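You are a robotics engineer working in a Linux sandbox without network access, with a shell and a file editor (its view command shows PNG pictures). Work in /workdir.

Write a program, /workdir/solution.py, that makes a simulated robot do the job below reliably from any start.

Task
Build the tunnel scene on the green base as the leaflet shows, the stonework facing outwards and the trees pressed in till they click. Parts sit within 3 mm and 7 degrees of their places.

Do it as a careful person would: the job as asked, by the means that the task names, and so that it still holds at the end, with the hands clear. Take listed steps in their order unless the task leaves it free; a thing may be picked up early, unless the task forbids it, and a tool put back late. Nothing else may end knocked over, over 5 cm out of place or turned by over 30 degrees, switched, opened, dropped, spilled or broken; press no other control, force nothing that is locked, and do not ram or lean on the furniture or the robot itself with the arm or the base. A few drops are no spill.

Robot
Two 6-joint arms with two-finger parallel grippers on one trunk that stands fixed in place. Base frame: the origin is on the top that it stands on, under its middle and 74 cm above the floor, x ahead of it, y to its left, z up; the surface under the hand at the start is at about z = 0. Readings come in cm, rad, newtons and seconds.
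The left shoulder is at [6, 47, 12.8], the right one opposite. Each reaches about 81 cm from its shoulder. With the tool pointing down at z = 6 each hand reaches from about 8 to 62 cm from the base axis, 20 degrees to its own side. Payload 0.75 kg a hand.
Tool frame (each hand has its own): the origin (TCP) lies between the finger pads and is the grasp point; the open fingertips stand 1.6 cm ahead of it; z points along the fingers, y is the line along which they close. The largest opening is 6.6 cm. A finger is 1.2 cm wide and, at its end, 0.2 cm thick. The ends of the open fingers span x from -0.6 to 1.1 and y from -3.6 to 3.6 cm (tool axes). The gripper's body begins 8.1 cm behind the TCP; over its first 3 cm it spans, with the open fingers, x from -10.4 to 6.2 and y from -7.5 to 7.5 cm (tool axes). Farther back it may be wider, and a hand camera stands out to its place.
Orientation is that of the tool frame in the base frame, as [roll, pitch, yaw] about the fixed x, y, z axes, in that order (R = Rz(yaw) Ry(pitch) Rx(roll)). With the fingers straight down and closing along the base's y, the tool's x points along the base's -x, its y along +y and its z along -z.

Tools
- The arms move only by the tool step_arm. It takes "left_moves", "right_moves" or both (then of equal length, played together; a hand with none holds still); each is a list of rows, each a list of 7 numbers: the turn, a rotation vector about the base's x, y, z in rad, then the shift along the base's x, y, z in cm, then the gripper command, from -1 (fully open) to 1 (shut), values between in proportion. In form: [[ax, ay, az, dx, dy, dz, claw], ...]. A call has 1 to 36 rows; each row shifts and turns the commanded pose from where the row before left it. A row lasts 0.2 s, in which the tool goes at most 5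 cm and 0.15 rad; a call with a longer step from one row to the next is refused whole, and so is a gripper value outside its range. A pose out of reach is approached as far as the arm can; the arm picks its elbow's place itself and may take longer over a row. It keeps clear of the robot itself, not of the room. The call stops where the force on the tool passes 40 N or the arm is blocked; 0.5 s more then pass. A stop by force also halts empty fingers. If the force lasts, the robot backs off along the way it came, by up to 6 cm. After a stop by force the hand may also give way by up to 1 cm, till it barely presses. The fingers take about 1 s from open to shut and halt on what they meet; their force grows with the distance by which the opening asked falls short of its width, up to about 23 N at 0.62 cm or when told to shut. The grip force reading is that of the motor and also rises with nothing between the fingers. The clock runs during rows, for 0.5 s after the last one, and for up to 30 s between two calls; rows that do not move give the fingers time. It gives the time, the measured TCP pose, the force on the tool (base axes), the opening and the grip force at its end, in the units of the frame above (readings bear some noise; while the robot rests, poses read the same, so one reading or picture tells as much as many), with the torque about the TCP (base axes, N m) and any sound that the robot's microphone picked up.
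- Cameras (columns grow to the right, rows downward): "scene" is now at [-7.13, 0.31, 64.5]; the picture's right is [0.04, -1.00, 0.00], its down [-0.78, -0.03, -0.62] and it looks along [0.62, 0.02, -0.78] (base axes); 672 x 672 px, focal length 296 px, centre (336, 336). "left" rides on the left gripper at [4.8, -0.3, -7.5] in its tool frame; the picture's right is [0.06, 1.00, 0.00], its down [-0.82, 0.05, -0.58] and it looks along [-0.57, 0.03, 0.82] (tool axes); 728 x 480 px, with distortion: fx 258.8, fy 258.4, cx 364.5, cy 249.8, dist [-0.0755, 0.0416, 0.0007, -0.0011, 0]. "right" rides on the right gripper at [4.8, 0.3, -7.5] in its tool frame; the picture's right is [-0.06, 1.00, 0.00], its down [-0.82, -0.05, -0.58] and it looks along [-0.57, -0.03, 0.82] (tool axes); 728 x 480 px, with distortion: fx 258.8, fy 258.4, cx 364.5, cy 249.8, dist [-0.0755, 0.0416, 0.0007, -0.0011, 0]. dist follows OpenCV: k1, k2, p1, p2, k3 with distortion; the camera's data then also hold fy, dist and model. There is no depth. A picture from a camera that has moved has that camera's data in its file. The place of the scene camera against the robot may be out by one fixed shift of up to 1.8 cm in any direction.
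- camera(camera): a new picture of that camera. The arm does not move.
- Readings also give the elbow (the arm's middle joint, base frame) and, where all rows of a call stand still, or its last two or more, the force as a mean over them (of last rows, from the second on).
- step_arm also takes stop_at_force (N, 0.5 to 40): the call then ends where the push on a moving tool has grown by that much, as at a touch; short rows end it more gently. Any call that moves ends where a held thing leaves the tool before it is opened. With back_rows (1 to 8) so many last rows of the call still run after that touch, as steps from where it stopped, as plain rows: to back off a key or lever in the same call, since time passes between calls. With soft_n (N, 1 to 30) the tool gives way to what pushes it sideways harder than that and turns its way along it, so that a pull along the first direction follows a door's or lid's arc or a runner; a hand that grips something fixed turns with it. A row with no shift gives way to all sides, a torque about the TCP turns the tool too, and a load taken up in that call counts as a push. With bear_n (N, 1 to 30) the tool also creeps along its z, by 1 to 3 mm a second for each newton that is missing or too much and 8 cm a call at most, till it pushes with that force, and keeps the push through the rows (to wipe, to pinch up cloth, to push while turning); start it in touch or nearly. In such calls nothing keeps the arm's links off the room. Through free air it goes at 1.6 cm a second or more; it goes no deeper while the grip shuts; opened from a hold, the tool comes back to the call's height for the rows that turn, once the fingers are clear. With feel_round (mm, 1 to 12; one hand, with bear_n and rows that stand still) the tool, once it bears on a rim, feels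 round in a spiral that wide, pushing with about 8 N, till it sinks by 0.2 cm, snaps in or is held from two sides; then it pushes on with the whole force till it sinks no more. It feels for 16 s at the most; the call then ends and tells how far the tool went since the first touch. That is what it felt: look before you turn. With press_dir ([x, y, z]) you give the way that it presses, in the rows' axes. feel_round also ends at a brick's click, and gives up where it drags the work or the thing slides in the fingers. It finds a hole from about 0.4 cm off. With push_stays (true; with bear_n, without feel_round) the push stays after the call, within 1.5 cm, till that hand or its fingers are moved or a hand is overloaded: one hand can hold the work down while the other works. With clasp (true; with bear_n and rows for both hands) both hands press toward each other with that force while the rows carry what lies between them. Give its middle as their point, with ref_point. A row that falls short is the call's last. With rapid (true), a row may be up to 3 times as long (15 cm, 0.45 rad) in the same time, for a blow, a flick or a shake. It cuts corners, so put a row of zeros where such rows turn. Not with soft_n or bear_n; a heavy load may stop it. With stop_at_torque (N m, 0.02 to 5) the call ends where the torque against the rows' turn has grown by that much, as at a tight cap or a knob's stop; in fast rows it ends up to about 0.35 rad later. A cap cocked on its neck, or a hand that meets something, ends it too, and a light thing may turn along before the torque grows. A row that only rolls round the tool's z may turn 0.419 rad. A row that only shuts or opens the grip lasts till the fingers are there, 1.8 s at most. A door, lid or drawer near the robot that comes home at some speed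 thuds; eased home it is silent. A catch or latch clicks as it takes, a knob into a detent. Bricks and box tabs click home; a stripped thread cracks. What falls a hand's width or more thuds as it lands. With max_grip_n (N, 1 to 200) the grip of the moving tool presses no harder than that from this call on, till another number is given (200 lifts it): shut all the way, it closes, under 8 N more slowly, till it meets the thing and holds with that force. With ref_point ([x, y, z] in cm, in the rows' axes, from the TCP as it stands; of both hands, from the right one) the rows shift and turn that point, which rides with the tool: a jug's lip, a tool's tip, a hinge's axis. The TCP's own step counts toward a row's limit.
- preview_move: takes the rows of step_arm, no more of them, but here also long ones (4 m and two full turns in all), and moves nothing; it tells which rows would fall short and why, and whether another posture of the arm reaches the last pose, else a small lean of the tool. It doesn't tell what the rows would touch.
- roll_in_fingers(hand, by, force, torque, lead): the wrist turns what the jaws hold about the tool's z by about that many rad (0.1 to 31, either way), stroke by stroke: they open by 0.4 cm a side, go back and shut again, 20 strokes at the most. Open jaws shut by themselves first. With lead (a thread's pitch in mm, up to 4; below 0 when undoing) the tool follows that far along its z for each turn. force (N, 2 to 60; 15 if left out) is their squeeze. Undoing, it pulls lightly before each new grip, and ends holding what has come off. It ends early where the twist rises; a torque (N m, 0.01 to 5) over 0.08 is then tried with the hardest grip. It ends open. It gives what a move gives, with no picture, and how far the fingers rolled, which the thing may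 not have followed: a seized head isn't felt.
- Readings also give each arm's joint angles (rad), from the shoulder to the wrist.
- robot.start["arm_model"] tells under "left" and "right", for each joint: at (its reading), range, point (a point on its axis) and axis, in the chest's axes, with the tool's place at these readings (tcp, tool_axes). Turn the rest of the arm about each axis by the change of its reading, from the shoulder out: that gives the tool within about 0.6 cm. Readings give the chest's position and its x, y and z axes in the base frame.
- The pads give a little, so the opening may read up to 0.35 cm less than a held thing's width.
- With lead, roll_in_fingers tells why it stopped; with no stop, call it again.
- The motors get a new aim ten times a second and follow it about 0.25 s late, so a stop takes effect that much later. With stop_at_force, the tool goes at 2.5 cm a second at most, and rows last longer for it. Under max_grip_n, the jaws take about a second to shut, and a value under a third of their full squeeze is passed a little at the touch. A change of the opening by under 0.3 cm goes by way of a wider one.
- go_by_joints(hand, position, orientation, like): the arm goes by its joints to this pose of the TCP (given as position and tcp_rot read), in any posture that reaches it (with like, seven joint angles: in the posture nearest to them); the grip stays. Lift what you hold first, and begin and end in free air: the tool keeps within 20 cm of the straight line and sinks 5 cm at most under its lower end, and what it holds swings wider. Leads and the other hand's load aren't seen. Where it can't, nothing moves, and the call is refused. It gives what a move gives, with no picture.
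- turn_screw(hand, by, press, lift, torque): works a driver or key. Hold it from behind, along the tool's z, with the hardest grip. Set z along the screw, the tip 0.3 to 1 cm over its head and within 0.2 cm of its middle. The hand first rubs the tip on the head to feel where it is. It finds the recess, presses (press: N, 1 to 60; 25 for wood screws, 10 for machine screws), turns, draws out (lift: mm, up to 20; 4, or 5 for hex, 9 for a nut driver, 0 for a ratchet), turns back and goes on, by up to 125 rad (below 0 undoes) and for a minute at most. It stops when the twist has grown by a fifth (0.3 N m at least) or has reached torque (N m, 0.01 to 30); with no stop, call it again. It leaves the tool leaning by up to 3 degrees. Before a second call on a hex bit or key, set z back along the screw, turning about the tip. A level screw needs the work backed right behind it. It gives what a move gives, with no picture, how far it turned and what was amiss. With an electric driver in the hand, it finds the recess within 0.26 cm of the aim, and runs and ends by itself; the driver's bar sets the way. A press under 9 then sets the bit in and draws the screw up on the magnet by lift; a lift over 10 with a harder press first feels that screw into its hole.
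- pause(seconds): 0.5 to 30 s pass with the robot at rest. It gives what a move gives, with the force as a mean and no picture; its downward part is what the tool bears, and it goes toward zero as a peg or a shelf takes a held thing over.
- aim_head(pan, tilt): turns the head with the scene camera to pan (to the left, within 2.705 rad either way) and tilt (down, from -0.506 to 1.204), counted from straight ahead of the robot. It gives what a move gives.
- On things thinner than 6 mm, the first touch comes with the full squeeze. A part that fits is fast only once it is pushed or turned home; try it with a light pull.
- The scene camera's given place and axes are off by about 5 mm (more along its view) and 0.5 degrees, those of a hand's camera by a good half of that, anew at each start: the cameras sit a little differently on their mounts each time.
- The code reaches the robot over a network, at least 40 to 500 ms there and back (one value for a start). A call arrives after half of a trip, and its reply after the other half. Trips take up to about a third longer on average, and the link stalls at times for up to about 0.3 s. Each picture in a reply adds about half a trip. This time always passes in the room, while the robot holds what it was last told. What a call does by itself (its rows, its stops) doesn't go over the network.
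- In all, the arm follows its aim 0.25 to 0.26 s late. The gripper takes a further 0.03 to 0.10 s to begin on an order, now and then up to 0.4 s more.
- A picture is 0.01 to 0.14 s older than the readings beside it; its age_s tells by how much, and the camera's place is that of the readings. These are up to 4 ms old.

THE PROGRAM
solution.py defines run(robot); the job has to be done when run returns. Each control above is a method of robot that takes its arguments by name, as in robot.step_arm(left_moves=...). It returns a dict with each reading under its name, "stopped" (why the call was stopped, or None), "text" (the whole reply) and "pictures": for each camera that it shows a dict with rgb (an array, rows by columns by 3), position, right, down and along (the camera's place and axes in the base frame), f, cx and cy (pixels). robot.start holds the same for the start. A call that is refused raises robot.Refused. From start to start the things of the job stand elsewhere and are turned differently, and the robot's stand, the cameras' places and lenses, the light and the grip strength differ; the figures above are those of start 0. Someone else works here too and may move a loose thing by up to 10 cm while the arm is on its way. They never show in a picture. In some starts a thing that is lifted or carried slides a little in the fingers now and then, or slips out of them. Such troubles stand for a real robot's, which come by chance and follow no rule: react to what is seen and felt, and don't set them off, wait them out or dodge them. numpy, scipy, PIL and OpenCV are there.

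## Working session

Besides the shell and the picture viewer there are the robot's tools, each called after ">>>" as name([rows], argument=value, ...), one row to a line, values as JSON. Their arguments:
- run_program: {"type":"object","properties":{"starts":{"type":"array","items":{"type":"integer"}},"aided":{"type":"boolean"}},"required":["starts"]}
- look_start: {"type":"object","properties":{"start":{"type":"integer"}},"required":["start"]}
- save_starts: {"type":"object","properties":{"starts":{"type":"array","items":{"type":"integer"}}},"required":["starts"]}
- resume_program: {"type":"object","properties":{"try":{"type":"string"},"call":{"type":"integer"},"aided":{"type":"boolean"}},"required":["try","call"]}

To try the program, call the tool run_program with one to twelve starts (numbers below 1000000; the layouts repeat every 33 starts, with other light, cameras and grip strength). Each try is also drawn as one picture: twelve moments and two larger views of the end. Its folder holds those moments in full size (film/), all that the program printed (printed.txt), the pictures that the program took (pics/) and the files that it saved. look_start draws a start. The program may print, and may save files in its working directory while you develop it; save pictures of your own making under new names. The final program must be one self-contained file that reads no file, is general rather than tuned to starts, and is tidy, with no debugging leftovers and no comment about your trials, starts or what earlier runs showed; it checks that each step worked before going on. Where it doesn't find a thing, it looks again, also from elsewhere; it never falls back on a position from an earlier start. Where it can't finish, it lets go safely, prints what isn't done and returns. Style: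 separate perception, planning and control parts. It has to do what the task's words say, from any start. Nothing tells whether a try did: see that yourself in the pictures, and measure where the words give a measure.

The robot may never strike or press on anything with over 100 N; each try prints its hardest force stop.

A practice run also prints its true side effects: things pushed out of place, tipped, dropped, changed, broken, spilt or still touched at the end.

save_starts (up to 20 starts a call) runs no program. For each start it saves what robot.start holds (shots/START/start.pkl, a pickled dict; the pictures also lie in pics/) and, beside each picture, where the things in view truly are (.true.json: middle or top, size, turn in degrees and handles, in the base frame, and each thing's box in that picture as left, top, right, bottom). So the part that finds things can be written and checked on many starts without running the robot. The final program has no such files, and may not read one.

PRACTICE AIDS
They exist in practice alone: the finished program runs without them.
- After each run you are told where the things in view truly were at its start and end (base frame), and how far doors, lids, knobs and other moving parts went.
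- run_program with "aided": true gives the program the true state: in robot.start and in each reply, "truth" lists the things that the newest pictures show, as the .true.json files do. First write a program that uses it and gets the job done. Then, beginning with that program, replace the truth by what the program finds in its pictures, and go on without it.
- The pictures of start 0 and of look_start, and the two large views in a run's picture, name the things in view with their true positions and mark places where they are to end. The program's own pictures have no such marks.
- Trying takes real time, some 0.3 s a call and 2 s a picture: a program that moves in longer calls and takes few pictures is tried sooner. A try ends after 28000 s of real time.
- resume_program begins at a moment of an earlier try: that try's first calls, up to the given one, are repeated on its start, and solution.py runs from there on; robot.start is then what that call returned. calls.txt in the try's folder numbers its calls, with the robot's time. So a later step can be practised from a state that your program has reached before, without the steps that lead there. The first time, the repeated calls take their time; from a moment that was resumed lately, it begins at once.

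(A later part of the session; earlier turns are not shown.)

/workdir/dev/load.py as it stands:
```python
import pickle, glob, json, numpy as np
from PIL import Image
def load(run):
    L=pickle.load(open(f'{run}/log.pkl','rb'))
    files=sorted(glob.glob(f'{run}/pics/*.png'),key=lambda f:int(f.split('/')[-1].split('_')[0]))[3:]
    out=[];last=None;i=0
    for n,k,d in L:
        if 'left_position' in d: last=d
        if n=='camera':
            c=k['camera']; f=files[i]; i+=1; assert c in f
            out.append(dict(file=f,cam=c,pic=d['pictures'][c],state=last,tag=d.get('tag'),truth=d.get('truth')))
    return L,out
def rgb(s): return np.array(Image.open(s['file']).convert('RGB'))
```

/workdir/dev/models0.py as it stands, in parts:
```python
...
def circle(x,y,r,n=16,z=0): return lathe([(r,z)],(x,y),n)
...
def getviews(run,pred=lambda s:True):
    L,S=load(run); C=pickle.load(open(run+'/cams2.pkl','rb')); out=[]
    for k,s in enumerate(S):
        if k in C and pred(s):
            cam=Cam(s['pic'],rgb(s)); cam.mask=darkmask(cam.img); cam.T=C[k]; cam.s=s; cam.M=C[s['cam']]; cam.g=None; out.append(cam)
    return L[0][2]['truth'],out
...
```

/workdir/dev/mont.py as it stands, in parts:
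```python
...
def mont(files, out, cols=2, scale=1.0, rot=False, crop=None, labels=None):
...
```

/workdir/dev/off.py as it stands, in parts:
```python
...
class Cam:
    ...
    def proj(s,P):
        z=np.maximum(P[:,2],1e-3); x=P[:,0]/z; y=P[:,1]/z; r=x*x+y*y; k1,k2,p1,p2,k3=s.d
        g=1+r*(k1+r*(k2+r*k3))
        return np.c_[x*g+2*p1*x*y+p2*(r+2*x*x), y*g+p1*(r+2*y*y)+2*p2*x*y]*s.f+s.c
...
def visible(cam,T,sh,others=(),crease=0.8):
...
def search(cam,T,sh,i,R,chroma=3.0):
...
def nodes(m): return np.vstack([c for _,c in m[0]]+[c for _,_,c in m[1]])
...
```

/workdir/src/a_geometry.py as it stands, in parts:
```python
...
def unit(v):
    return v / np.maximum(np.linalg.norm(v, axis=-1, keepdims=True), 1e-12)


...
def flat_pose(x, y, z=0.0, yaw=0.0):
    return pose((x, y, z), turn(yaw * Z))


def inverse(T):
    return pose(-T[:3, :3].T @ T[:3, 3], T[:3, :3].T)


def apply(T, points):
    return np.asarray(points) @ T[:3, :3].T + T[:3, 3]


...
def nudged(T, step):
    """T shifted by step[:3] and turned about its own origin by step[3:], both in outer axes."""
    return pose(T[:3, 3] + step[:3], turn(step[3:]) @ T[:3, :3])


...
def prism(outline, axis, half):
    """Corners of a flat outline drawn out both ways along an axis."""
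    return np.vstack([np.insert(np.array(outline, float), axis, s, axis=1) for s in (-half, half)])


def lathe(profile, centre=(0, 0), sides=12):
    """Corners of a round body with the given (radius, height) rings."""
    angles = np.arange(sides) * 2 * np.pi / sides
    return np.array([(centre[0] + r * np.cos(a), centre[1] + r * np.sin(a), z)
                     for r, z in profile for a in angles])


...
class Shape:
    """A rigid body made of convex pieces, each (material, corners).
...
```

View /workdir/start0/pics/000_scene.png

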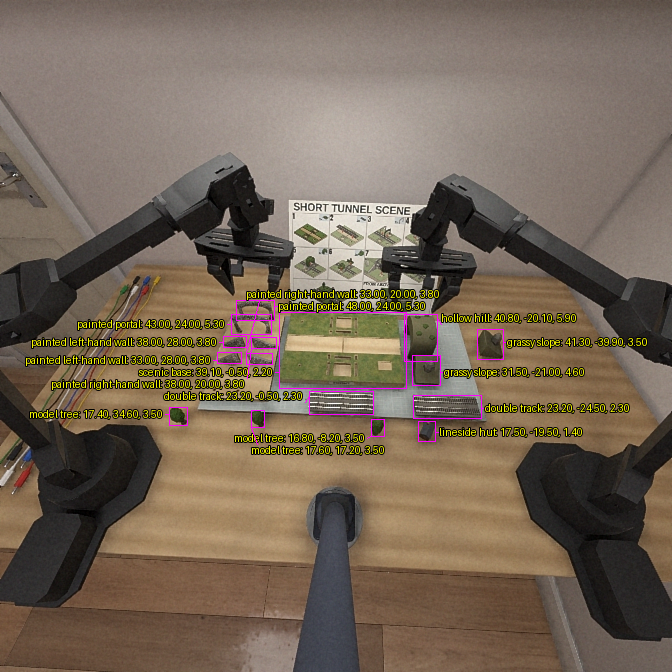

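```bash
cd /workdir && ls v; cat dev/t3.py dev/t4.py dev/e2.py; python -c "
import sys; sys.path[:0]=['dev']
from load import *; from mont import mont
L,S=load('runs/004_start4')
for i,s in enumerate(S): print(i,s['cam'],s['tag'],end=' | ')
mont([S[i]['file'] for i in (0,7,11,15,20,23,28,34)],'v/m.png',2,1.0)
"
```

```text
a.png
b.png
c.png
m0.png
m1.png
from kcal import *
import off; off.PIXOFF=0.5
sh=Shape(*base(pb)); mk=only(sh,sh.beyond>=0)
for run in ['runs/004_start4','runs/006_start1','runs/006_start18','runs/006_start21','runs/006_start28']:
    L,S=load(run); out={}
    for h in ('left','right'):
        D=data(run,h)
        for it in range(2):
            x,r=fit(h,D,['off','cam','base']); e=np.linalg.norm(r[:,:3],axis=1); D=[d for d,a in zip(D,e) if a<0.2]
        x,r=fit(h,D,['off','cam','base']+(['flex'] if len(D)>25 else []))
        print(run,h,len(D),np.sqrt((r**2).mean(0))*[10,10,10,57,57,57], 'true mount',nudged(D[0]['M'],x['cam'])[:3,3])
        for k,s in enumerate(S):
            if s['cam']!=h: continue
            q=qread(h,s['state']); cam=Cam(s['pic'],np.zeros((4,4,3),np.uint8))
            out[k]=model(h,dict(q=q,M=inverse(frames(h,q)[2])@cam.T,g=grav(h,q),s=np.zeros(6)),x)
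        out[h]=nudged(D[0]['M'],x['cam'])
    pickle.dump(out,open(run+'/cams2.pkl','wb'))
from models0 import *
tr,V=getviews('runs/006_start18'); B=flat_pose(29.1,-0.5,3.3,-90*DEG)
pbo.update(mx0=-33,mx1=33,rx1=-17,ry0=-16,lx=1.4,ly=15.6,lyaw=0.03,h0=-30,h1=-24.5,h2=-19,hy=-14,hr=0.43)
def board2(p):
    b=board(p); b[0][-1]=(0,apply(flat_pose(0,15.4,0,p['lyaw'])@pose((0,-15.4,0)),b[0][-1][1])); return b
W=[[c,inverse(c.T)@B,()] for c in V[::2]]
p=bundle(board2,pbo,[k for k in pbo if k[0]!='h'],W,(10,6,4,3,2),0.4,1.0)
tr,V=getviews('runs/004_start4',lambda s:s['tag'])
def face(k,c,yaw,off,ext,res=40,rot=0):
    T=flat_pose(c[0],c[1],c[2],(yaw+rot)*DEG)@pose((0,off,0),turn(X*90*DEG))
    o=ortho(V[k],inverse(V[k].T)@T,ext,res); o=np.clip(255*(o/255.)**0.65,0,255).astype(np.uint8)
    for x in range(int(ext[0]),int(ext[1])+1):
        for y in range(int(ext[2]),int(ext[3])+1): cv2.circle(o,(int((x-ext[0])*res),int((ext[3]-y)*res)),2,(255,0,0) if x==0 or y==0 else (0,255,255),-1)
    return o
ims=[face(12,(43,24,2.5),-90,0.3,(-5.5,5.5,-1.5,9.5)),face(16,(28,28,2.5),-90,-0.3,(-3.5,3.5,-1.5,5.5),63),face(36,(39.4,-20.4,2.1),-84,-2.9,(-5.5,5.5,-1.5,9.5),rot=90),face(25,(39.4,-20.4,2.1),-84,-2.9,(-5.5,5.5,-1.5,9.5),rot=90),
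face(30,(26.5,-21,1.9),-90,-2.9,(-4,4,-1.5,6.5),55,rot=90),face(30,(26.5,-21,1.9),-90,0,(-4,4,-1,7),55,rot=90),face(29,(26.5,-21,1.9),-90,0,(-4,4,-1,7),55),face(21,(13.3,21.5,0),180,0,(-4,4,-0.5,7.5),55)]
mont(ims,'v/a.png',cols=4)
def run(robot):
    e = Ex(robot)
    try:
        e.go('left', [25, 40, 28], DOWN); e.go('right', [25, -40, 28], DOWN)
        def T(name, k=0):
            return np.array([t for t in e.cam('scene')['truth'] if name in t['name']][k]['centre'])
        b = T('base')
        for dx, dy, az, ti, d in ((0, 0, 0, -10, 12), (-5, 0, 0, -20, 4), (0, 0, -90, 0, 5), (4, 0, 0, 0, 4), (-5, 0, -90, -10, 4), (5, 0, -90, 10, 4), (-7, 11, 0, -20, 3), (7, 11, 0, -10, 3), (-11, 0, 0, 35, 5), (0, 15, -90, 35, 9), (-5, 0, -180, 0, 4)):
            view(e, 'left', b + [dx, dy, 1.1], az, ti, d, 'base')
        c = T('track')
        for az, ti, d, dy in ((0, -15, 4, 0), (0, 40, 5, 0), (-90, 35, 5, 7), (-180, 30, 6, 0)): view(e, 'left', c + [0, dy, 0], az, ti, d, 'track')
        c = T('portal', 0)
        for az, ti, d in ((0, -15, 7), (-180, 25, 8), (-90, 20, 8)): view(e, 'left', c, az, ti, d, 'portal')
        c = T('portal', 1)
        for az, ti, d in ((0, 35, 7),): view(e, 'left', c, az, ti, d, 'portal')
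        c = T('left-hand', 1)
        for az, ti, d in ((0, -15, 5), (0, 40, 4.5), (-180, 20, 6), (-90, 30, 6), (90, 20, 6)): view(e, 'left', c, az, ti, d, 'wall')
        c = T('tree', 0)
        for az, ti, d in ((0, -15, 6), (-90, 45, 5), (0, 45, 5)): view(e, 'left', c, az, ti, d, 'tree')
        goj(e, 'left', [25, 40, 28], DOWN)
        for az, ti, d in ((0, -20, 4), (0, 40, 4.5), (90, 40, 4.5), (180, 15, 8), (-90, 20, 5)): view(e, 'right', T('hut'), az, ti, d, 'hut')
        for az, ti, d in ((0, -20, 6.5), (0, 40, 6.5), (90, 40, 6.5), (180, 15, 9), (-90, 25, 7), (45, 40, 7)): view(e, 'right', T('slope'), az, ti, d, 'slope')
        for az, ti, d in ((0, -15, 8), (0, 35, 9), (90, 40, 8), (180, 20, 9), (-90, 20, 8), (45, 40, 9), (135, 40, 9)): view(e, 'right', T('hill'), az, ti, d, 'hill')
        for dx, dy, az, ti, d in ((-7, -10, 0, -20, 3), (-7, -10, 0, 20, 3), (7, -11, 0, 0, 3), (0, -8, 0, -10, 12), (-5, 0, 90, 0, 4), (0, 0, 90, 20, 4)):
            view(e, 'right', b + [dx, dy, 1.1], az, ti, d, 'base')
        e.cam('scene')
    finally:
        e.save()
0 scene None | 1 left ('base', -90, 0) | 2 left ('base', -90, 10) | 3 left ('base', 0, -20) | 4 left ('base', 0, -10) | 5 left ('base', 0, 35) | 6 left ('base', -90, 35) | 7 left ('base', -180, 0) | 8 scene None | 9 left ('track', 0, -15) | 10 left ('track', 0, 40) | 11 left ('track', -90, 35) | 12 left ('track', -180, 30) | 13 scene None | 14 left ('portal', 0, -15) | 15 left ('portal', -180, 25) | 16 left ('portal', -90, 20) | 17 scene None | 18 left ('portal', 0, 35) | 19 scene None | 20 left ('wall', 0, -15) | 21 left ('wall', 0, 40) | 22 left ('wall', -180, 20) | 23 left ('wall', -90, 30) | 24 left ('wall', 90, 20) | 25 scene None | 26 left ('tree', 0, -15) | 27 left ('tree', -90, 45) | 28 left ('tree', 0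, 45) | 29 scene None | 30 right ('hut', 0, -20) | 31 scene None | 32 right ('hut', 0, 40) | 33 scene None | 34 right ('hut', 90, 40) | 35 scene None | 36 right ('hut', 180, 15) | 37 scene None | 38 right ('hut', -90, 20) | 39 scene None | 40 right ('slope', 0, -20) | 41 scene None | 42 right ('slope', 0, 40) | 43 scene None | 44 right ('slope', 90, 40) | 45 scene None | 46 right ('slope', 180, 15) | 47 scene None | 48 right ('slope', -90, 25) | 49 scene None | 50 right ('slope', 45, 40) | 51 scene None | 52 right ('hill', 0, -15) | 53 scene None | 54 right ('hill', 0, 35) | 55 scene None | 56 right ('hill', 90, 40) | 57 scene None | 58 right ('hill', 180, 20) | 59 scene None | 60 right ('hill', -90, 20) | 61 scene None | 62 right ('hill', 45, 40) | 63 scene None | 64 right ('hill', 135, 40) | 65 right ('base', 0, -20) | 66 right ('base', 0, 20) | 67 right ('base', 0, 0) | 68 right ('base', 0, -10) | 69 right ('base', 90, 0) | 70 right ('base', 90, 20) | 71 scene None | 
```

View /workdir/v/m.png

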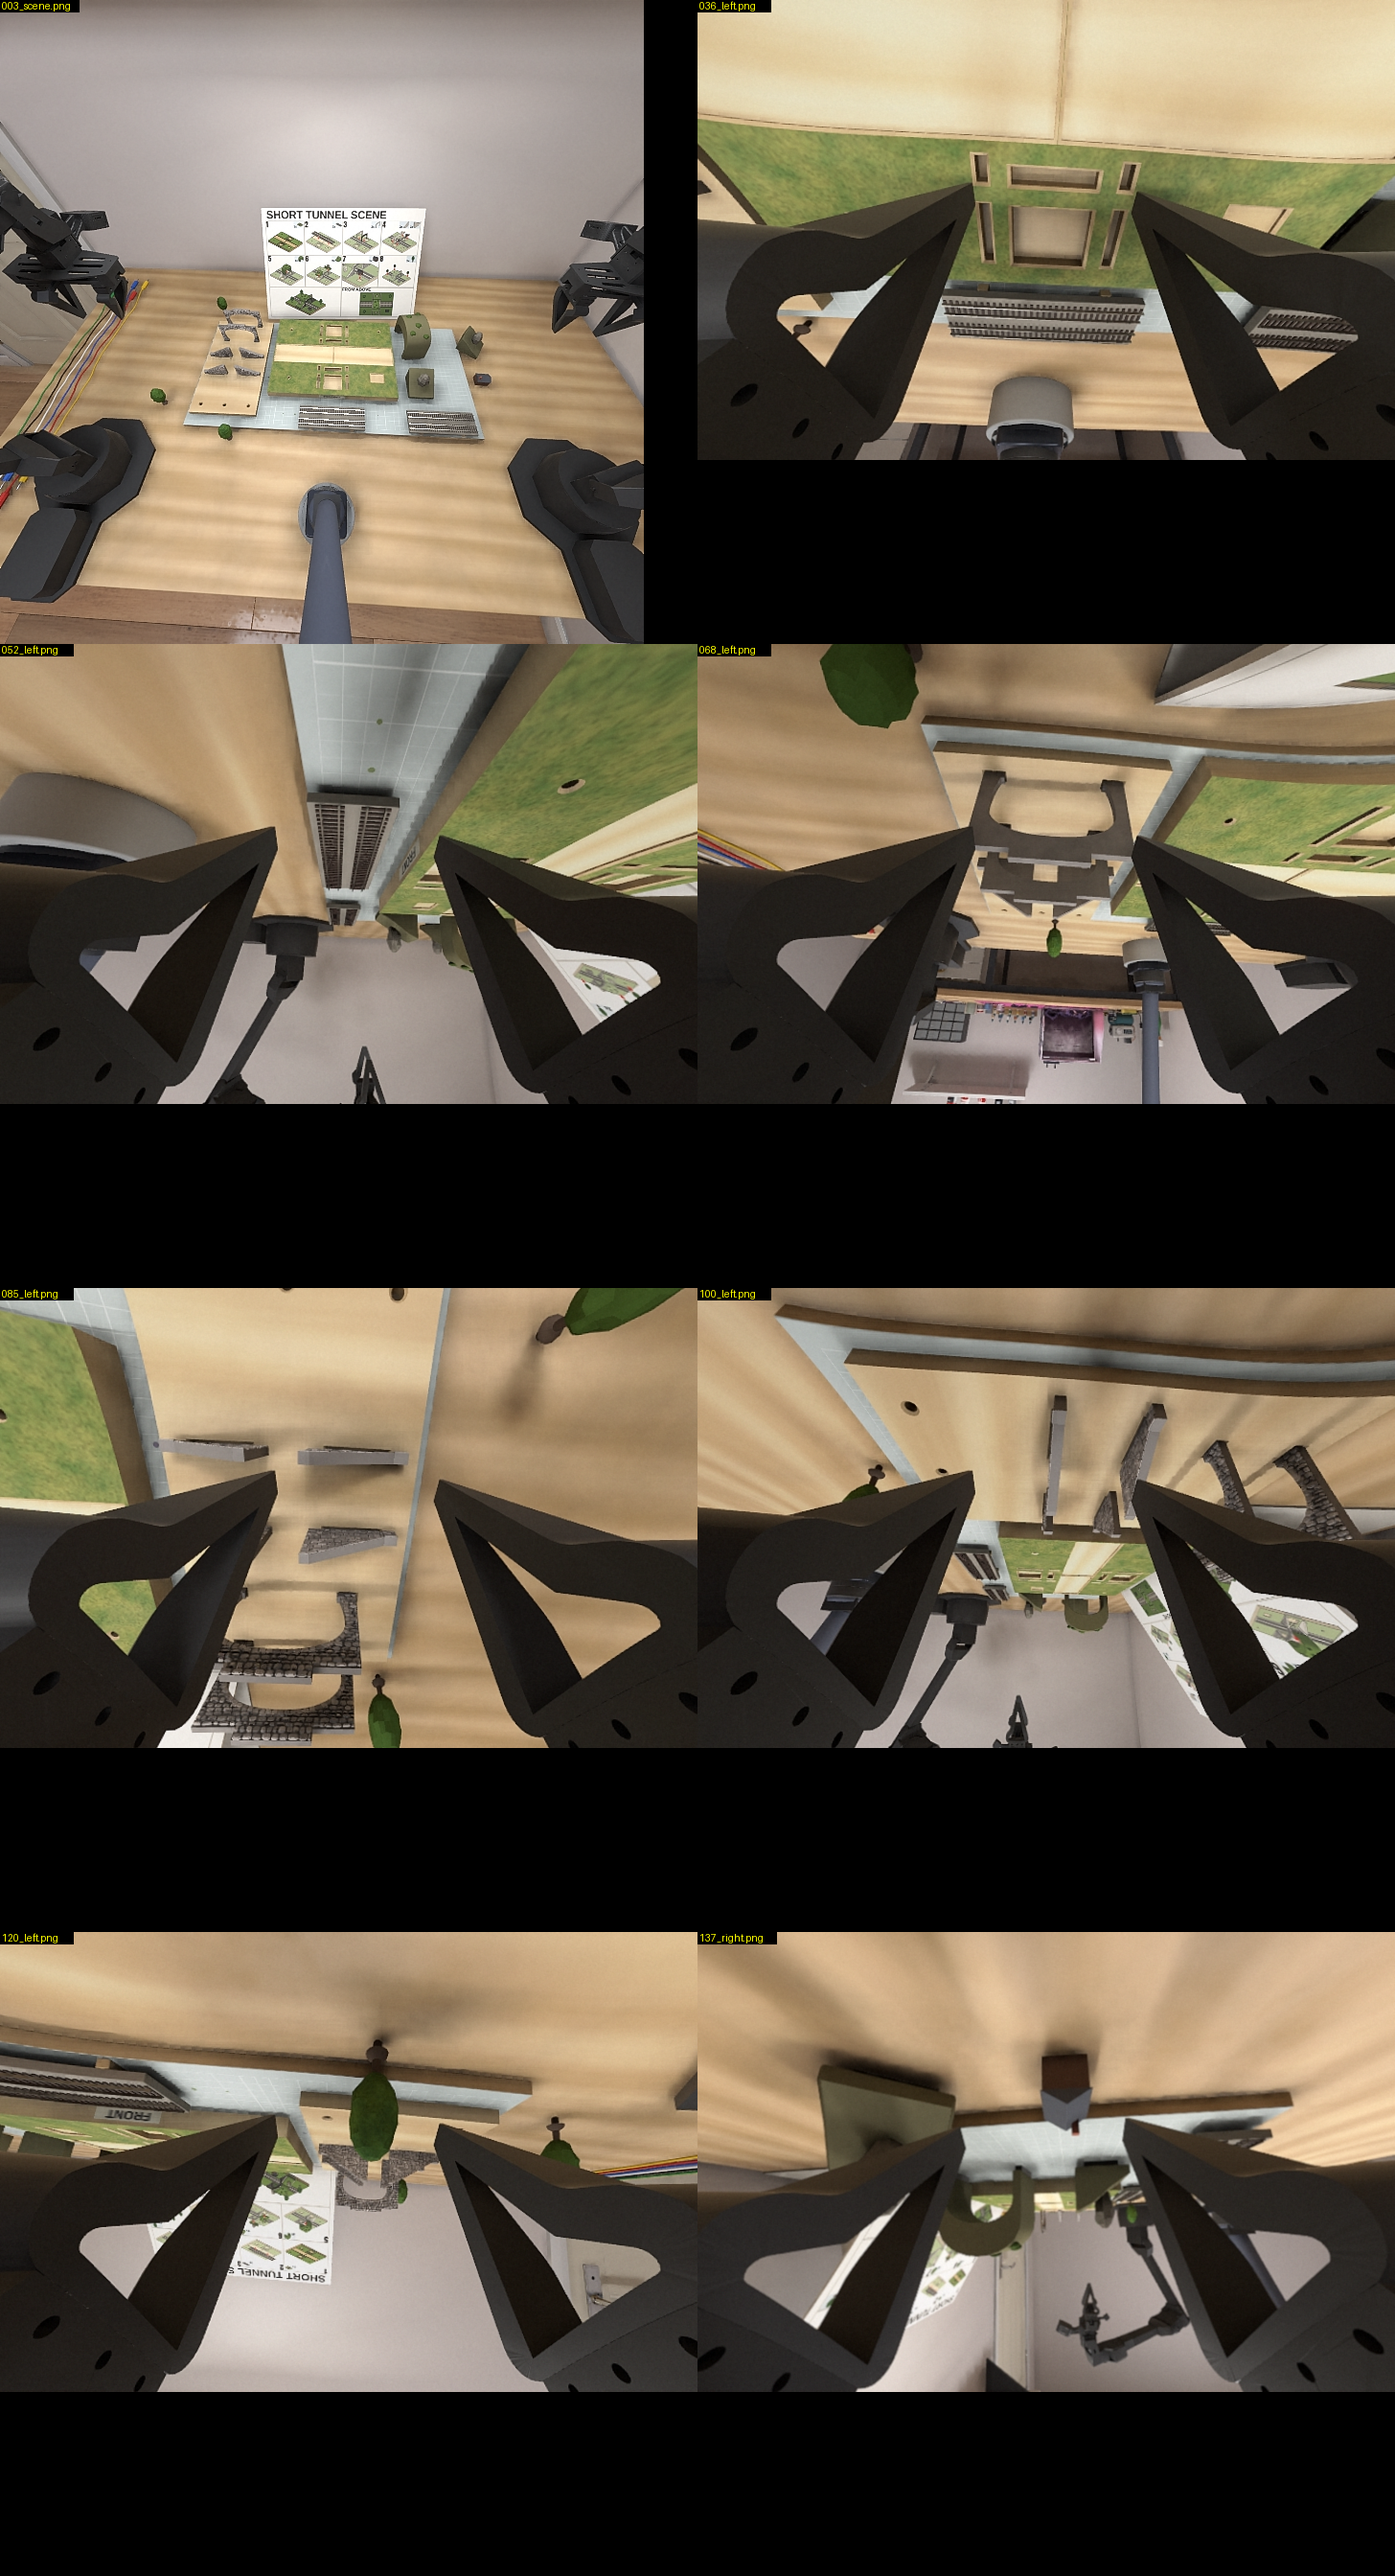

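```bash
cd /workdir && cat > dev/t5.py <<'E'
from models0 import *
tr,V=getviews('runs/004_start4',lambda s:s['tag'])
for t in tr: print(t)
def near(name,k):
    return [t for t in V[k].s['truth'] if name in t['name']]
def crop(k,c,r,n=330):
    cam=V[k]; P=apply(inverse(cam.T),np.array([c]))[0]; z=unit(P); up=inverse(cam.T)[:3,2]; x=unit(np.cross(z,up)); y=np.cross(z,x)
    g=np.linspace(-r,r,n); G=P+g[None,:,None]*x+g[:,None,None]*y
    uv=cam.proj(G.reshape(-1,3)).reshape(n,n,2).astype(np.float32)
    o=cv2.remap(cam.img,uv[...,0],uv[...,1],cv2.INTER_CUBIC)
    return np.clip(255*(o/255.)**0.7,0,255).astype(np.uint8)
ims=[];lab=[]
for name,ks,r in (('track',(7,8,9,10),6),('hut',(23,24,25,26),2.6),('slope',(28,29,30,31),4.6),('hill',(34,35,36,37),6.5)):
    for k in ks:
        t=near(name,k)[0]; ims.append(crop(k,t['centre'],r)); lab.append(f'{k}')
mont(ims,'v/a.png',4,labels=lab)
E
python dev/t5.py
```

```text
{'name': 'scenic base', 'centre': [34.1, -0.5, 2.2], 'size': [30.2, 22.0, 2.2], 'yaw': -90.0, 'tilt': 0, 'foot_top_z': [1.1, 3.3]}
{'name': 'double track', 'centre': [18.2, -0.5, 2.3], 'size': [14.5, 5.0, 1.0], 'yaw': -90.0, 'tilt': 0, 'foot_top_z': [1.8, 2.8]}
{'name': 'painted portal', 'centre': [43.0, 24.0, 5.3], 'size': [9.3, 0.6, 7.6], 'yaw': -90.0, 'tilt': 0, 'foot_top_z': [1.5, 9.1]}
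{'name': 'painted left-hand wall', 'centre': [33.0, 28.0, 3.8], 'size': [5.6, 0.6, 4.6], 'yaw': -90.0, 'tilt': 0, 'foot_top_z': [1.5, 6.1]}
{'name': 'painted right-hand wall', 'centre': [33.0, 20.0, 3.8], 'size': [5.6, 0.6, 4.6], 'yaw': -90.0, 'tilt': 0, 'foot_top_z': [1.5, 6.1]}
{'name': 'grassy slope', 'centre': [26.5, -21.0, 4.6], 'size': [5.8, 5.6, 7.1], 'yaw': -90.0, 'tilt': 0, 'foot_top_z': [1.1, 8.2]}
{'name': 'double track', 'centre': [18.2, -24.5, 2.3], 'size': [14.5, 5.0, 1.0], 'yaw': -90.0, 'tilt': 0, 'foot_top_z': [1.8, 2.8]}
{'name': 'painted portal', 'centre': [38.0, 24.0, 5.3], 'size': [9.3, 0.6, 7.6], 'yaw': -90.0, 'tilt': 0, 'foot_top_z': [1.5, 9.1]}
{'name': 'painted left-hand wall', 'centre': [28.0, 28.0, 3.8], 'size': [5.6, 0.6, 4.6], 'yaw': -90.0, 'tilt': 0, 'foot_top_z': [1.5, 6.1]}
{'name': 'painted right-hand wall', 'centre': [28.0, 20.0, 3.8], 'size': [5.6, 0.6, 4.6], 'yaw': -90.0, 'tilt': 0, 'foot_top_z': [1.5, 6.1]}
{'name': 'grassy slope', 'centre': [39.7, -36.8, 3.7], 'size': [5.8, 5.6, 7.1], 'yaw': -34.0, 'tilt': 3, 'foot_top_z': [-0.1, 7.4]}
{'name': 'hollow hill', 'centre': [39.4, -20.4, 5.9], 'size': [5.8, 9.6, 9.6], 'yaw': -84.0, 'tilt': 0, 'foot_top_z': [1.1, 10.7]}
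{'name': 'lineside hut', 'centre': [29.9, -37.1, 1.4], 'size': [3.2, 2.4, 2.7], 'yaw': 88.0, 'tilt': 0, 'foot_top_z': [0.0, 2.7]}
{'name': 'model tree', 'centre': [13.3, 21.5, 3.5], 'size': [2.6, 2.6, 7.0], 'yaw': -46.0, 'tilt': 0, 'foot_top_z': [0.0, 7.0]}
{'name': 'model tree', 'centre': [49.0, 31.7, 3.5], 'size': [2.6, 2.6, 7.0], 'yaw': -20.0, 'tilt': 0, 'foot_top_z': [0.0, 7.0]}
{'name': 'model tree', 'centre': [20.5, 38.6, 3.5], 'size': [2.6, 2.6, 7.0], 'yaw': -119.0, 'tilt': 0, 'foot_top_z': [0.0, 7.0]}
```

View /workdir/v/a.png

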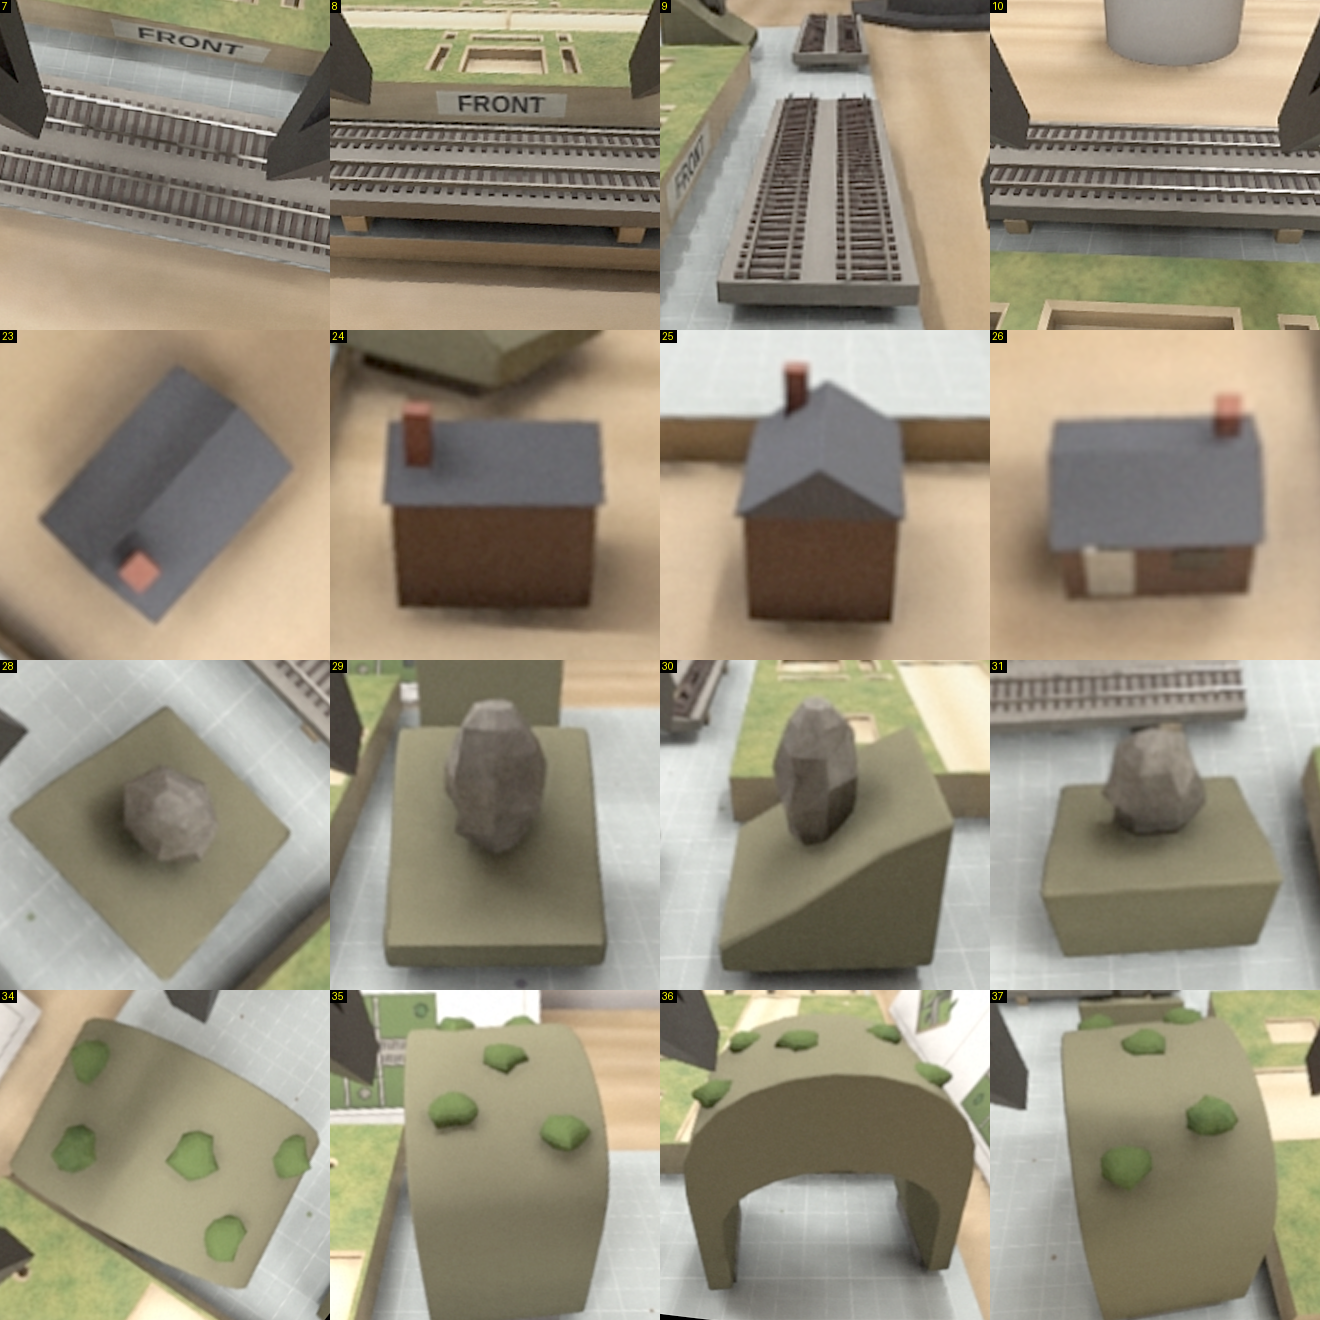

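```bash
cd /workdir && cat > dev/models1.py <<'E'
from models0 import *
def bundle2(build,par,free,W,cams,Rs=(5,4,3,2,2),spacing=0.15,prior=0.3,others=(),wsd=(.05,.05,.02,.002,.002,.02),csd=(0.04,0.002)):
    par=dict(par); p0=dict(par); K=len(free); W0=W.copy(); C=[c.T.copy() for c in cams]
    for R in Rs:
        sh=Shape(*build(par),spacing=spacing); a,b,t=sh.dev
        def pts(p): N=nodes(build(p)); return N[a]+t[:,None]*(N[b]-N[a])
        M=[]
        for cam,Tc in zip(cams,C):
            T=inverse(Tc)@W; i=visible(cam,T,sh,[(inverse(Tc)@A,s) for A,s in others]); M.append((i,)+search(cam,T,sh,i,R) if len(i) else None)
        for it in range(3):
            P=pts(par); D=[pts({**par,k:par[k]+1e-4}) for k in free]
            n_=K+6+6*len(cams); H=np.zeros((n_,n_)); g=np.zeros(n_); rr=[]
            for v,(cam,m) in enumerate(zip(cams,M)):
                cx=K+6+6*v+np.arange(6); pw=1/np.repeat(csd,3)**2; H[cx,cx]+=pw; g[cx]+=pw*gap(cam.T,C[v])
                if m is None: continue
                i,q,n,w=m
                f=lambda Tc,W,P:(cam.proj(apply(inverse(Tc)@W,P[i]))*n).sum(1)
                f0=f(C[v],W,P); r=(q*n).sum(1)-f0; ww=w/(1+(r/(R*0.35))**2)**2; E=np.eye(6)*1e-4
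                J=(np.array([f(C[v],W,d) for d in D]+[f(C[v],nudged(W,e),P) for e in E]+[f(nudged(C[v],e),W,P) for e in E])-f0).T/1e-4
                ix=np.r_[np.arange(K+6),cx]
                H[np.ix_(ix,ix)]+=J.T@(J*ww[:,None]); g[ix]+=J.T@(ww*r); rr.append(np.median(abs(r[w>0.3])))
            H[range(K),range(K)]+=1/prior**2; g[:K]+=np.array([p0[k]-par[k] for k in free])/prior**2
            wx=K+np.arange(6); pw=1/np.array(wsd)**2; H[wx,wx]+=pw; g[wx]+=pw*gap(W0,W)
            x=np.linalg.solve(H,g)
            for k,dx in zip(free,x): par[k]+=dx
            W=nudged(W,x[wx])
            for v in range(len(cams)): C[v]=nudged(C[v],x[K+6+6*v:K+12+6*v])
    sd=np.sqrt(np.diag(np.linalg.inv(H)))
    print(' '.join(f'{k}={par[k]:.2f}({s:.2f})' for k,s in zip(free,sd))); print('   resid',np.round(rr,2),'dW',gap(W,W0))
    return par,W,C
def cropv(cam,Tc,c,r,items=(),n=330,gam=0.7):
    P=apply(inverse(Tc),np.array([c]))[0]; z=unit(P); up=inverse(Tc)[:3,2]; x=unit(np.cross(z,up)); y=np.cross(z,x)
    g=np.linspace(-r,r,n); G=P+g[None,:,None]*x+g[:,None,None]*y
    uv=cam.proj(G.reshape(-1,3)).reshape(n,n,2).astype(np.float32)
    o=cv2.remap(cam.img,uv[...,0],uv[...,1],cv2.INTER_CUBIC); o=np.clip(255*(o/255.)**gam,0,255).astype(np.uint8)
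    for W,sh in items:
        T=inverse(Tc)@W; i=visible(cam,T,sh,[(inverse(Tc)@a,b) for a,b in items if a is not W]); Q=apply(T,sh.points[i]); Q=Q*(np.linalg.norm(P)/(Q@z))[:,None]
        for u in (np.c_[Q@x,Q@y]+r)/(2*r)*(n-1): cv2.circle(o,tuple(np.round(u*16).astype(int)),10,(255,0,255),-1,cv2.LINE_AA,4)
    return o
def track(p):
    pcs=[(0,box(7.25,p['w'],(0,p['h'])))]
    for s in (-1,1):
        pcs.append((1,box(p['sl'],(s*p['c']-p['sw'],s*p['c']+p['sw']),(p['h'],p['h']+0.1))))
    return pcs,[]
def hut(p):
    return [(0,box(p['bx'],p['by'],(0,p['e']))),(1,prism([(-p['ry'],p['e']),(p['ry'],p['e']),(0,p['r'])],0,p['rx'])),(0,box((p['cx']-p['cw'],p['cx']+p['cw']),(p['cy']-p['cw'],p['cy']+p['cw']),(p['e']+0.1,p['ct'])))],[]
def rock(p): return lathe([(p['r0'],2.0),(p['r1'],p['z1']),(p['r2'],p['z2']),(p['r3'],p['z3']),(p['r4'],p['z4'])],(0,0),10)*[1,p['sq'],1]+[p['ox'],p['oy'],0]
def slope(p):
    return [(0,prism([(p['y0'],0),(p['y0'],p['h0']),(p['ym'],p['hm']),(p['y1'],p['h1']),(p['y1'],0)],0,p['w'])),(1,box(p['tx'],(p['t0'],p['t1']),(-p['td'],0))),(2,rock(p))],[]
def arch(outer,inner,axis,half):
    pcs=[]
    for s in (-1,1):
        for k in range(len(outer)-1): pcs.append((0,prism(np.array([outer[k],outer[k+1],inner[k+1],inner[k]])*[s,1],axis,half)))
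    return pcs
def hill(p):
    A=np.linspace(0,np.pi/2,6)
    outer=[(p['o0'],0)]+[((p['o']+p[f'do{k}'])*np.cos(a),p['zo']+(p['ho']+p[f'do{k}'])*np.sin(a)) for k,a in enumerate(A)]
    inner=[(p['i0'],0)]+[((p['i']+p[f'di{k}'])*np.cos(a),p['zi']+(p['hi']+p[f'di{k}'])*np.sin(a)) for k,a in enumerate(A)]
    return arch(outer,inner,0,p['w'])+[(1,box(p['tx'],(s*4.25-0.4,s*4.25+0.4),(-p['td'],0))) for s in (-1,1)],[]
def portal(p):
    inner=[(p['i0'],0),(p['i1'],1.6),(p['i2'],3.3),(p['i3'],4.1),(2.2,p['i4']),(1.1,p['i5']),(0,p['i6'])]
    o=p['o'];h=p['h']
    outer=[(o,0),(o,1.6),(o,3.3),(o,h),(2.2,h),(1.1,h),(0,h)]
    return arch(outer,inner,1,p['t'])+[(0,box(p['m'],p['t'],(h,p['top'])))],[]
def wall(p):
    return [(0,box((p['x0'],p['x1']),p['t'],(0,p['h0']))),(0,prism([(p['x1'],0),(p['x1'],p['h1']),(p['x2'],p['h2']),(p['x3'],p['h2']),(p['x3'],0)],1,p['t']))],[]
def tree(p):
    zs=[2.2,2.8,3.6,4.6,5.6,6.4,6.95]
    return [(0,lathe([(p['peg'],0),(p['peg'],p['c0'])],sides=10)),(0,lathe([(p['col'],p['c0']),(p['col2'],p['c1']),(p['tr'],p['c2'])],sides=10)),(0,lathe([(p['tr'],p['c2']),(p['tr2'],2.6)],sides=10)),(1,lathe([(p[f'r{k}'],z+(p['zb'] if k==0 else p['zt'] if k==6 else 0)) for k,z in enumerate(zs)]))],[]
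E
cat > dev/t6.py <<'E'
from models1 import *
tr,V=getviews('runs/004_start4',lambda s:s['tag'])
ims=[]
def go(name,build,par,W,ks,show,r,cz,fixed=(),**kw):
    print(name); cams=[V[k] for k in ks]
    p,W,C=bundle2(build,par,[k for k in par if k not in fixed],W,cams,**kw); sh=Shape(*build(p),spacing=0.2)
    for k in show: ims.append(cropv(V[k],C[list(ks).index(k)],W[:3,3]+[0,0,cz],r,[(W,sh)]))
go('track',track,dict(w=2.5,h=0.7,sl=7.15,c=1.3,sw=0.85),flat_pose(18.2,-0.5,1.8,-90*DEG),(0,1,2,4,6,7,8,9,10),(9,10),7,0.5)
go('hut',hut,dict(bx=1.5,by=1.1,e=1.7,ry=1.2,r=2.4,rx=1.6,cx=1.1,cy=0.45,cw=0.18,ct=2.7),flat_pose(29.9,-37.1,0,88*DEG),range(23,28),(25,26),2.6,1.3)
go('slope',slope,dict(y0=-2.8,y1=2.8,h0=0.9,ym=1.3,hm=3.8,h1=4.5,w=2.9,tx=2,t0=-1.8,t1=1.8,td=0.8,r0=0.6,r1=1.15,z1=3.4,r2=1.25,z2=4.5,r3=0.9,z3=5.6,r4=0.4,z4=6.25,sq=0.9,ox=0,oy=-0.2),flat_pose(26.5,-21,1.9,-90*DEG),(25,28,29,30,31,32,33,35,41,42),(29,30),4.6,2.8,fixed=('z1','z2','z3'))
go('hill',hill,dict(o0=4.8,o=4.8,zo=4.8,ho=3.8,i0=3.8,i=3.8,zi=3.3,hi=1.9,w=2.9,tx=2,td=0.8,**{f'd{a}{k}':0 for a in 'oi' for k in range(6)}),flat_pose(39.4,-20.4,1.9,-84*DEG),(25,30,33,34,35,36,37,38,39,40),(36,39),6.5,4,fixed=('o','zo','ho','i','zi','hi'))
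go('portal',portal,dict(i0=3.3,i1=3.5,i2=3.7,i3=3.3,i4=4.8,i5=5.08,i6=5.15,o=4.65,h=6.15,m=2.15,top=6.8,t=0.3),flat_pose(43,24,2.3,-90*DEG),(11,12,13,17,18,19),(12,13),6,3.4,others=[(flat_pose(38,24,2.3,-90*DEG),Shape([(0,box(4.7,0.3,(0,6.8)))]))])
go('wall',wall,dict(x0=-2.8,x1=-2,h0=1.0,h1=1.0,x2=2.25,h2=3.8,x3=2.8,t=0.3),flat_pose(28,28,2.3,-90*DEG),(14,15,16,17,18,19,22),(16,18),3.6,1.8)
go('tree',tree,dict(peg=0.23,c0=0.8,col=0.62,col2=0.6,c1=0.9,c2=1.3,tr=0.22,tr2=0.22,r0=0.2,r1=0.8,r2=1.15,r3=1.3,r4=1.15,r5=0.8,r6=0.25,zb=0,zt=0),flat_pose(13.3,21.5,0,0),(9,16,20,21,22),(21,22),4,3.5)
mont(ims,'v/a.png',4)
E
python dev/t6.py
```

```text
track
w=2.46(0.00) h=0.64(0.01) sl=7.19(0.01) c=1.27(0.00) sw=0.80(0.00)
   resid [0.26 0.17 0.17 0.34 0.34 0.3  0.33 0.2  0.36] dW [-0.011 -0.003  0.003 -0.    -0.003  0.001]
hut
bx=1.49(0.01) by=1.09(0.01) e=1.87(0.01) ry=1.21(0.01) r=2.66(0.02) rx=1.59(0.01) cx=1.11(0.02) cy=0.49(0.01) cw=0.19(0.01) ct=2.60(0.04)
   resid [0.08 0.11 0.15 0.19 0.1 ] dW [-0.004  0.004  0.002 -0.    -0.    -0.004]
slope
y0=-2.80(0.05) y1=2.77(0.05) h0=0.74(0.01) ym=1.49(0.11) hm=3.81(0.07) h1=4.44(0.02) w=2.85(0.01) tx=1.98(0.28) t0=-1.76(0.09) t1=1.75(0.06) td=0.75(0.08) r0=0.65(0.04) r1=1.27(0.02) r2=1.34(0.02) r3=0.97(0.02) r4=0.45(0.01) z4=6.20(0.01) sq=0.79(0.01) ox=0.00(0.01) oy=-0.21(0.05)
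   resid [0.33 0.22 0.31 0.29 0.25 0.18 0.28 0.29 0.35] dW [ 0.004  0.003  0.017 -0.     0.002  0.001]
hill
o0=4.77(0.01) i0=3.89(0.01) w=2.86(0.00) tx=2.00(0.01) td=0.74(0.01) do0=-0.03(0.01) do1=0.07(0.01) do2=0.18(0.01) do3=0.18(0.01) do4=0.15(0.01) do5=0.13(0.02) di0=0.08(0.01) di1=-0.03(0.02) di2=0.02(0.02) di3=0.09(0.02) di4=0.15(0.02) di5=0.17(0.03)
   resid [0.2  0.18 0.24 0.19 0.15 0.31 0.19 0.27 0.23 0.26] dW [-0.005  0.023 -0.004  0.     0.002  0.002]
portal
i0=3.21(0.02) i1=3.43(0.03) i2=3.72(0.03) i3=3.52(0.03) i4=4.96(0.04) i5=5.16(0.04) i6=5.22(0.05) o=4.63(0.01) h=6.20(0.02) m=2.20(0.01) top=6.80(0.03) t=0.29(0.00)
   resid [0.33 0.29 0.3  0.22 0.45] dW [ 0.002  0.007 -0.014 -0.001 -0.    -0.   ]
wall
x0=-2.80(0.05) x1=-2.07(0.25) h0=1.16(0.02) h1=1.11(0.16) x2=2.25(0.06) h2=3.86(0.02) x3=2.78(0.05) t=0.29(0.00)
   resid [0.47 0.23 0.13 0.46 0.28 0.29] dW [-0.008  0.003 -0.019  0.001 -0.002  0.009]
tree
peg=0.23(0.02) c0=0.73(0.04) col=0.65(0.03) col2=0.64(0.02) c1=0.87(0.04) c2=1.30(0.09) tr=0.24(0.03) tr2=0.22(0.08) r0=0.39(0.08) r1=0.91(0.03) r2=1.23(0.02) r3=1.31(0.02) r4=1.22(0.02) r5=0.90(0.03) r6=0.29(0.03) zb=-0.05(0.08) zt=0.04(0.04)
   resid [0.25 0.36 0.38] dW [ 0.016  0.006  0.01  -0.     0.    -0.001]
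```

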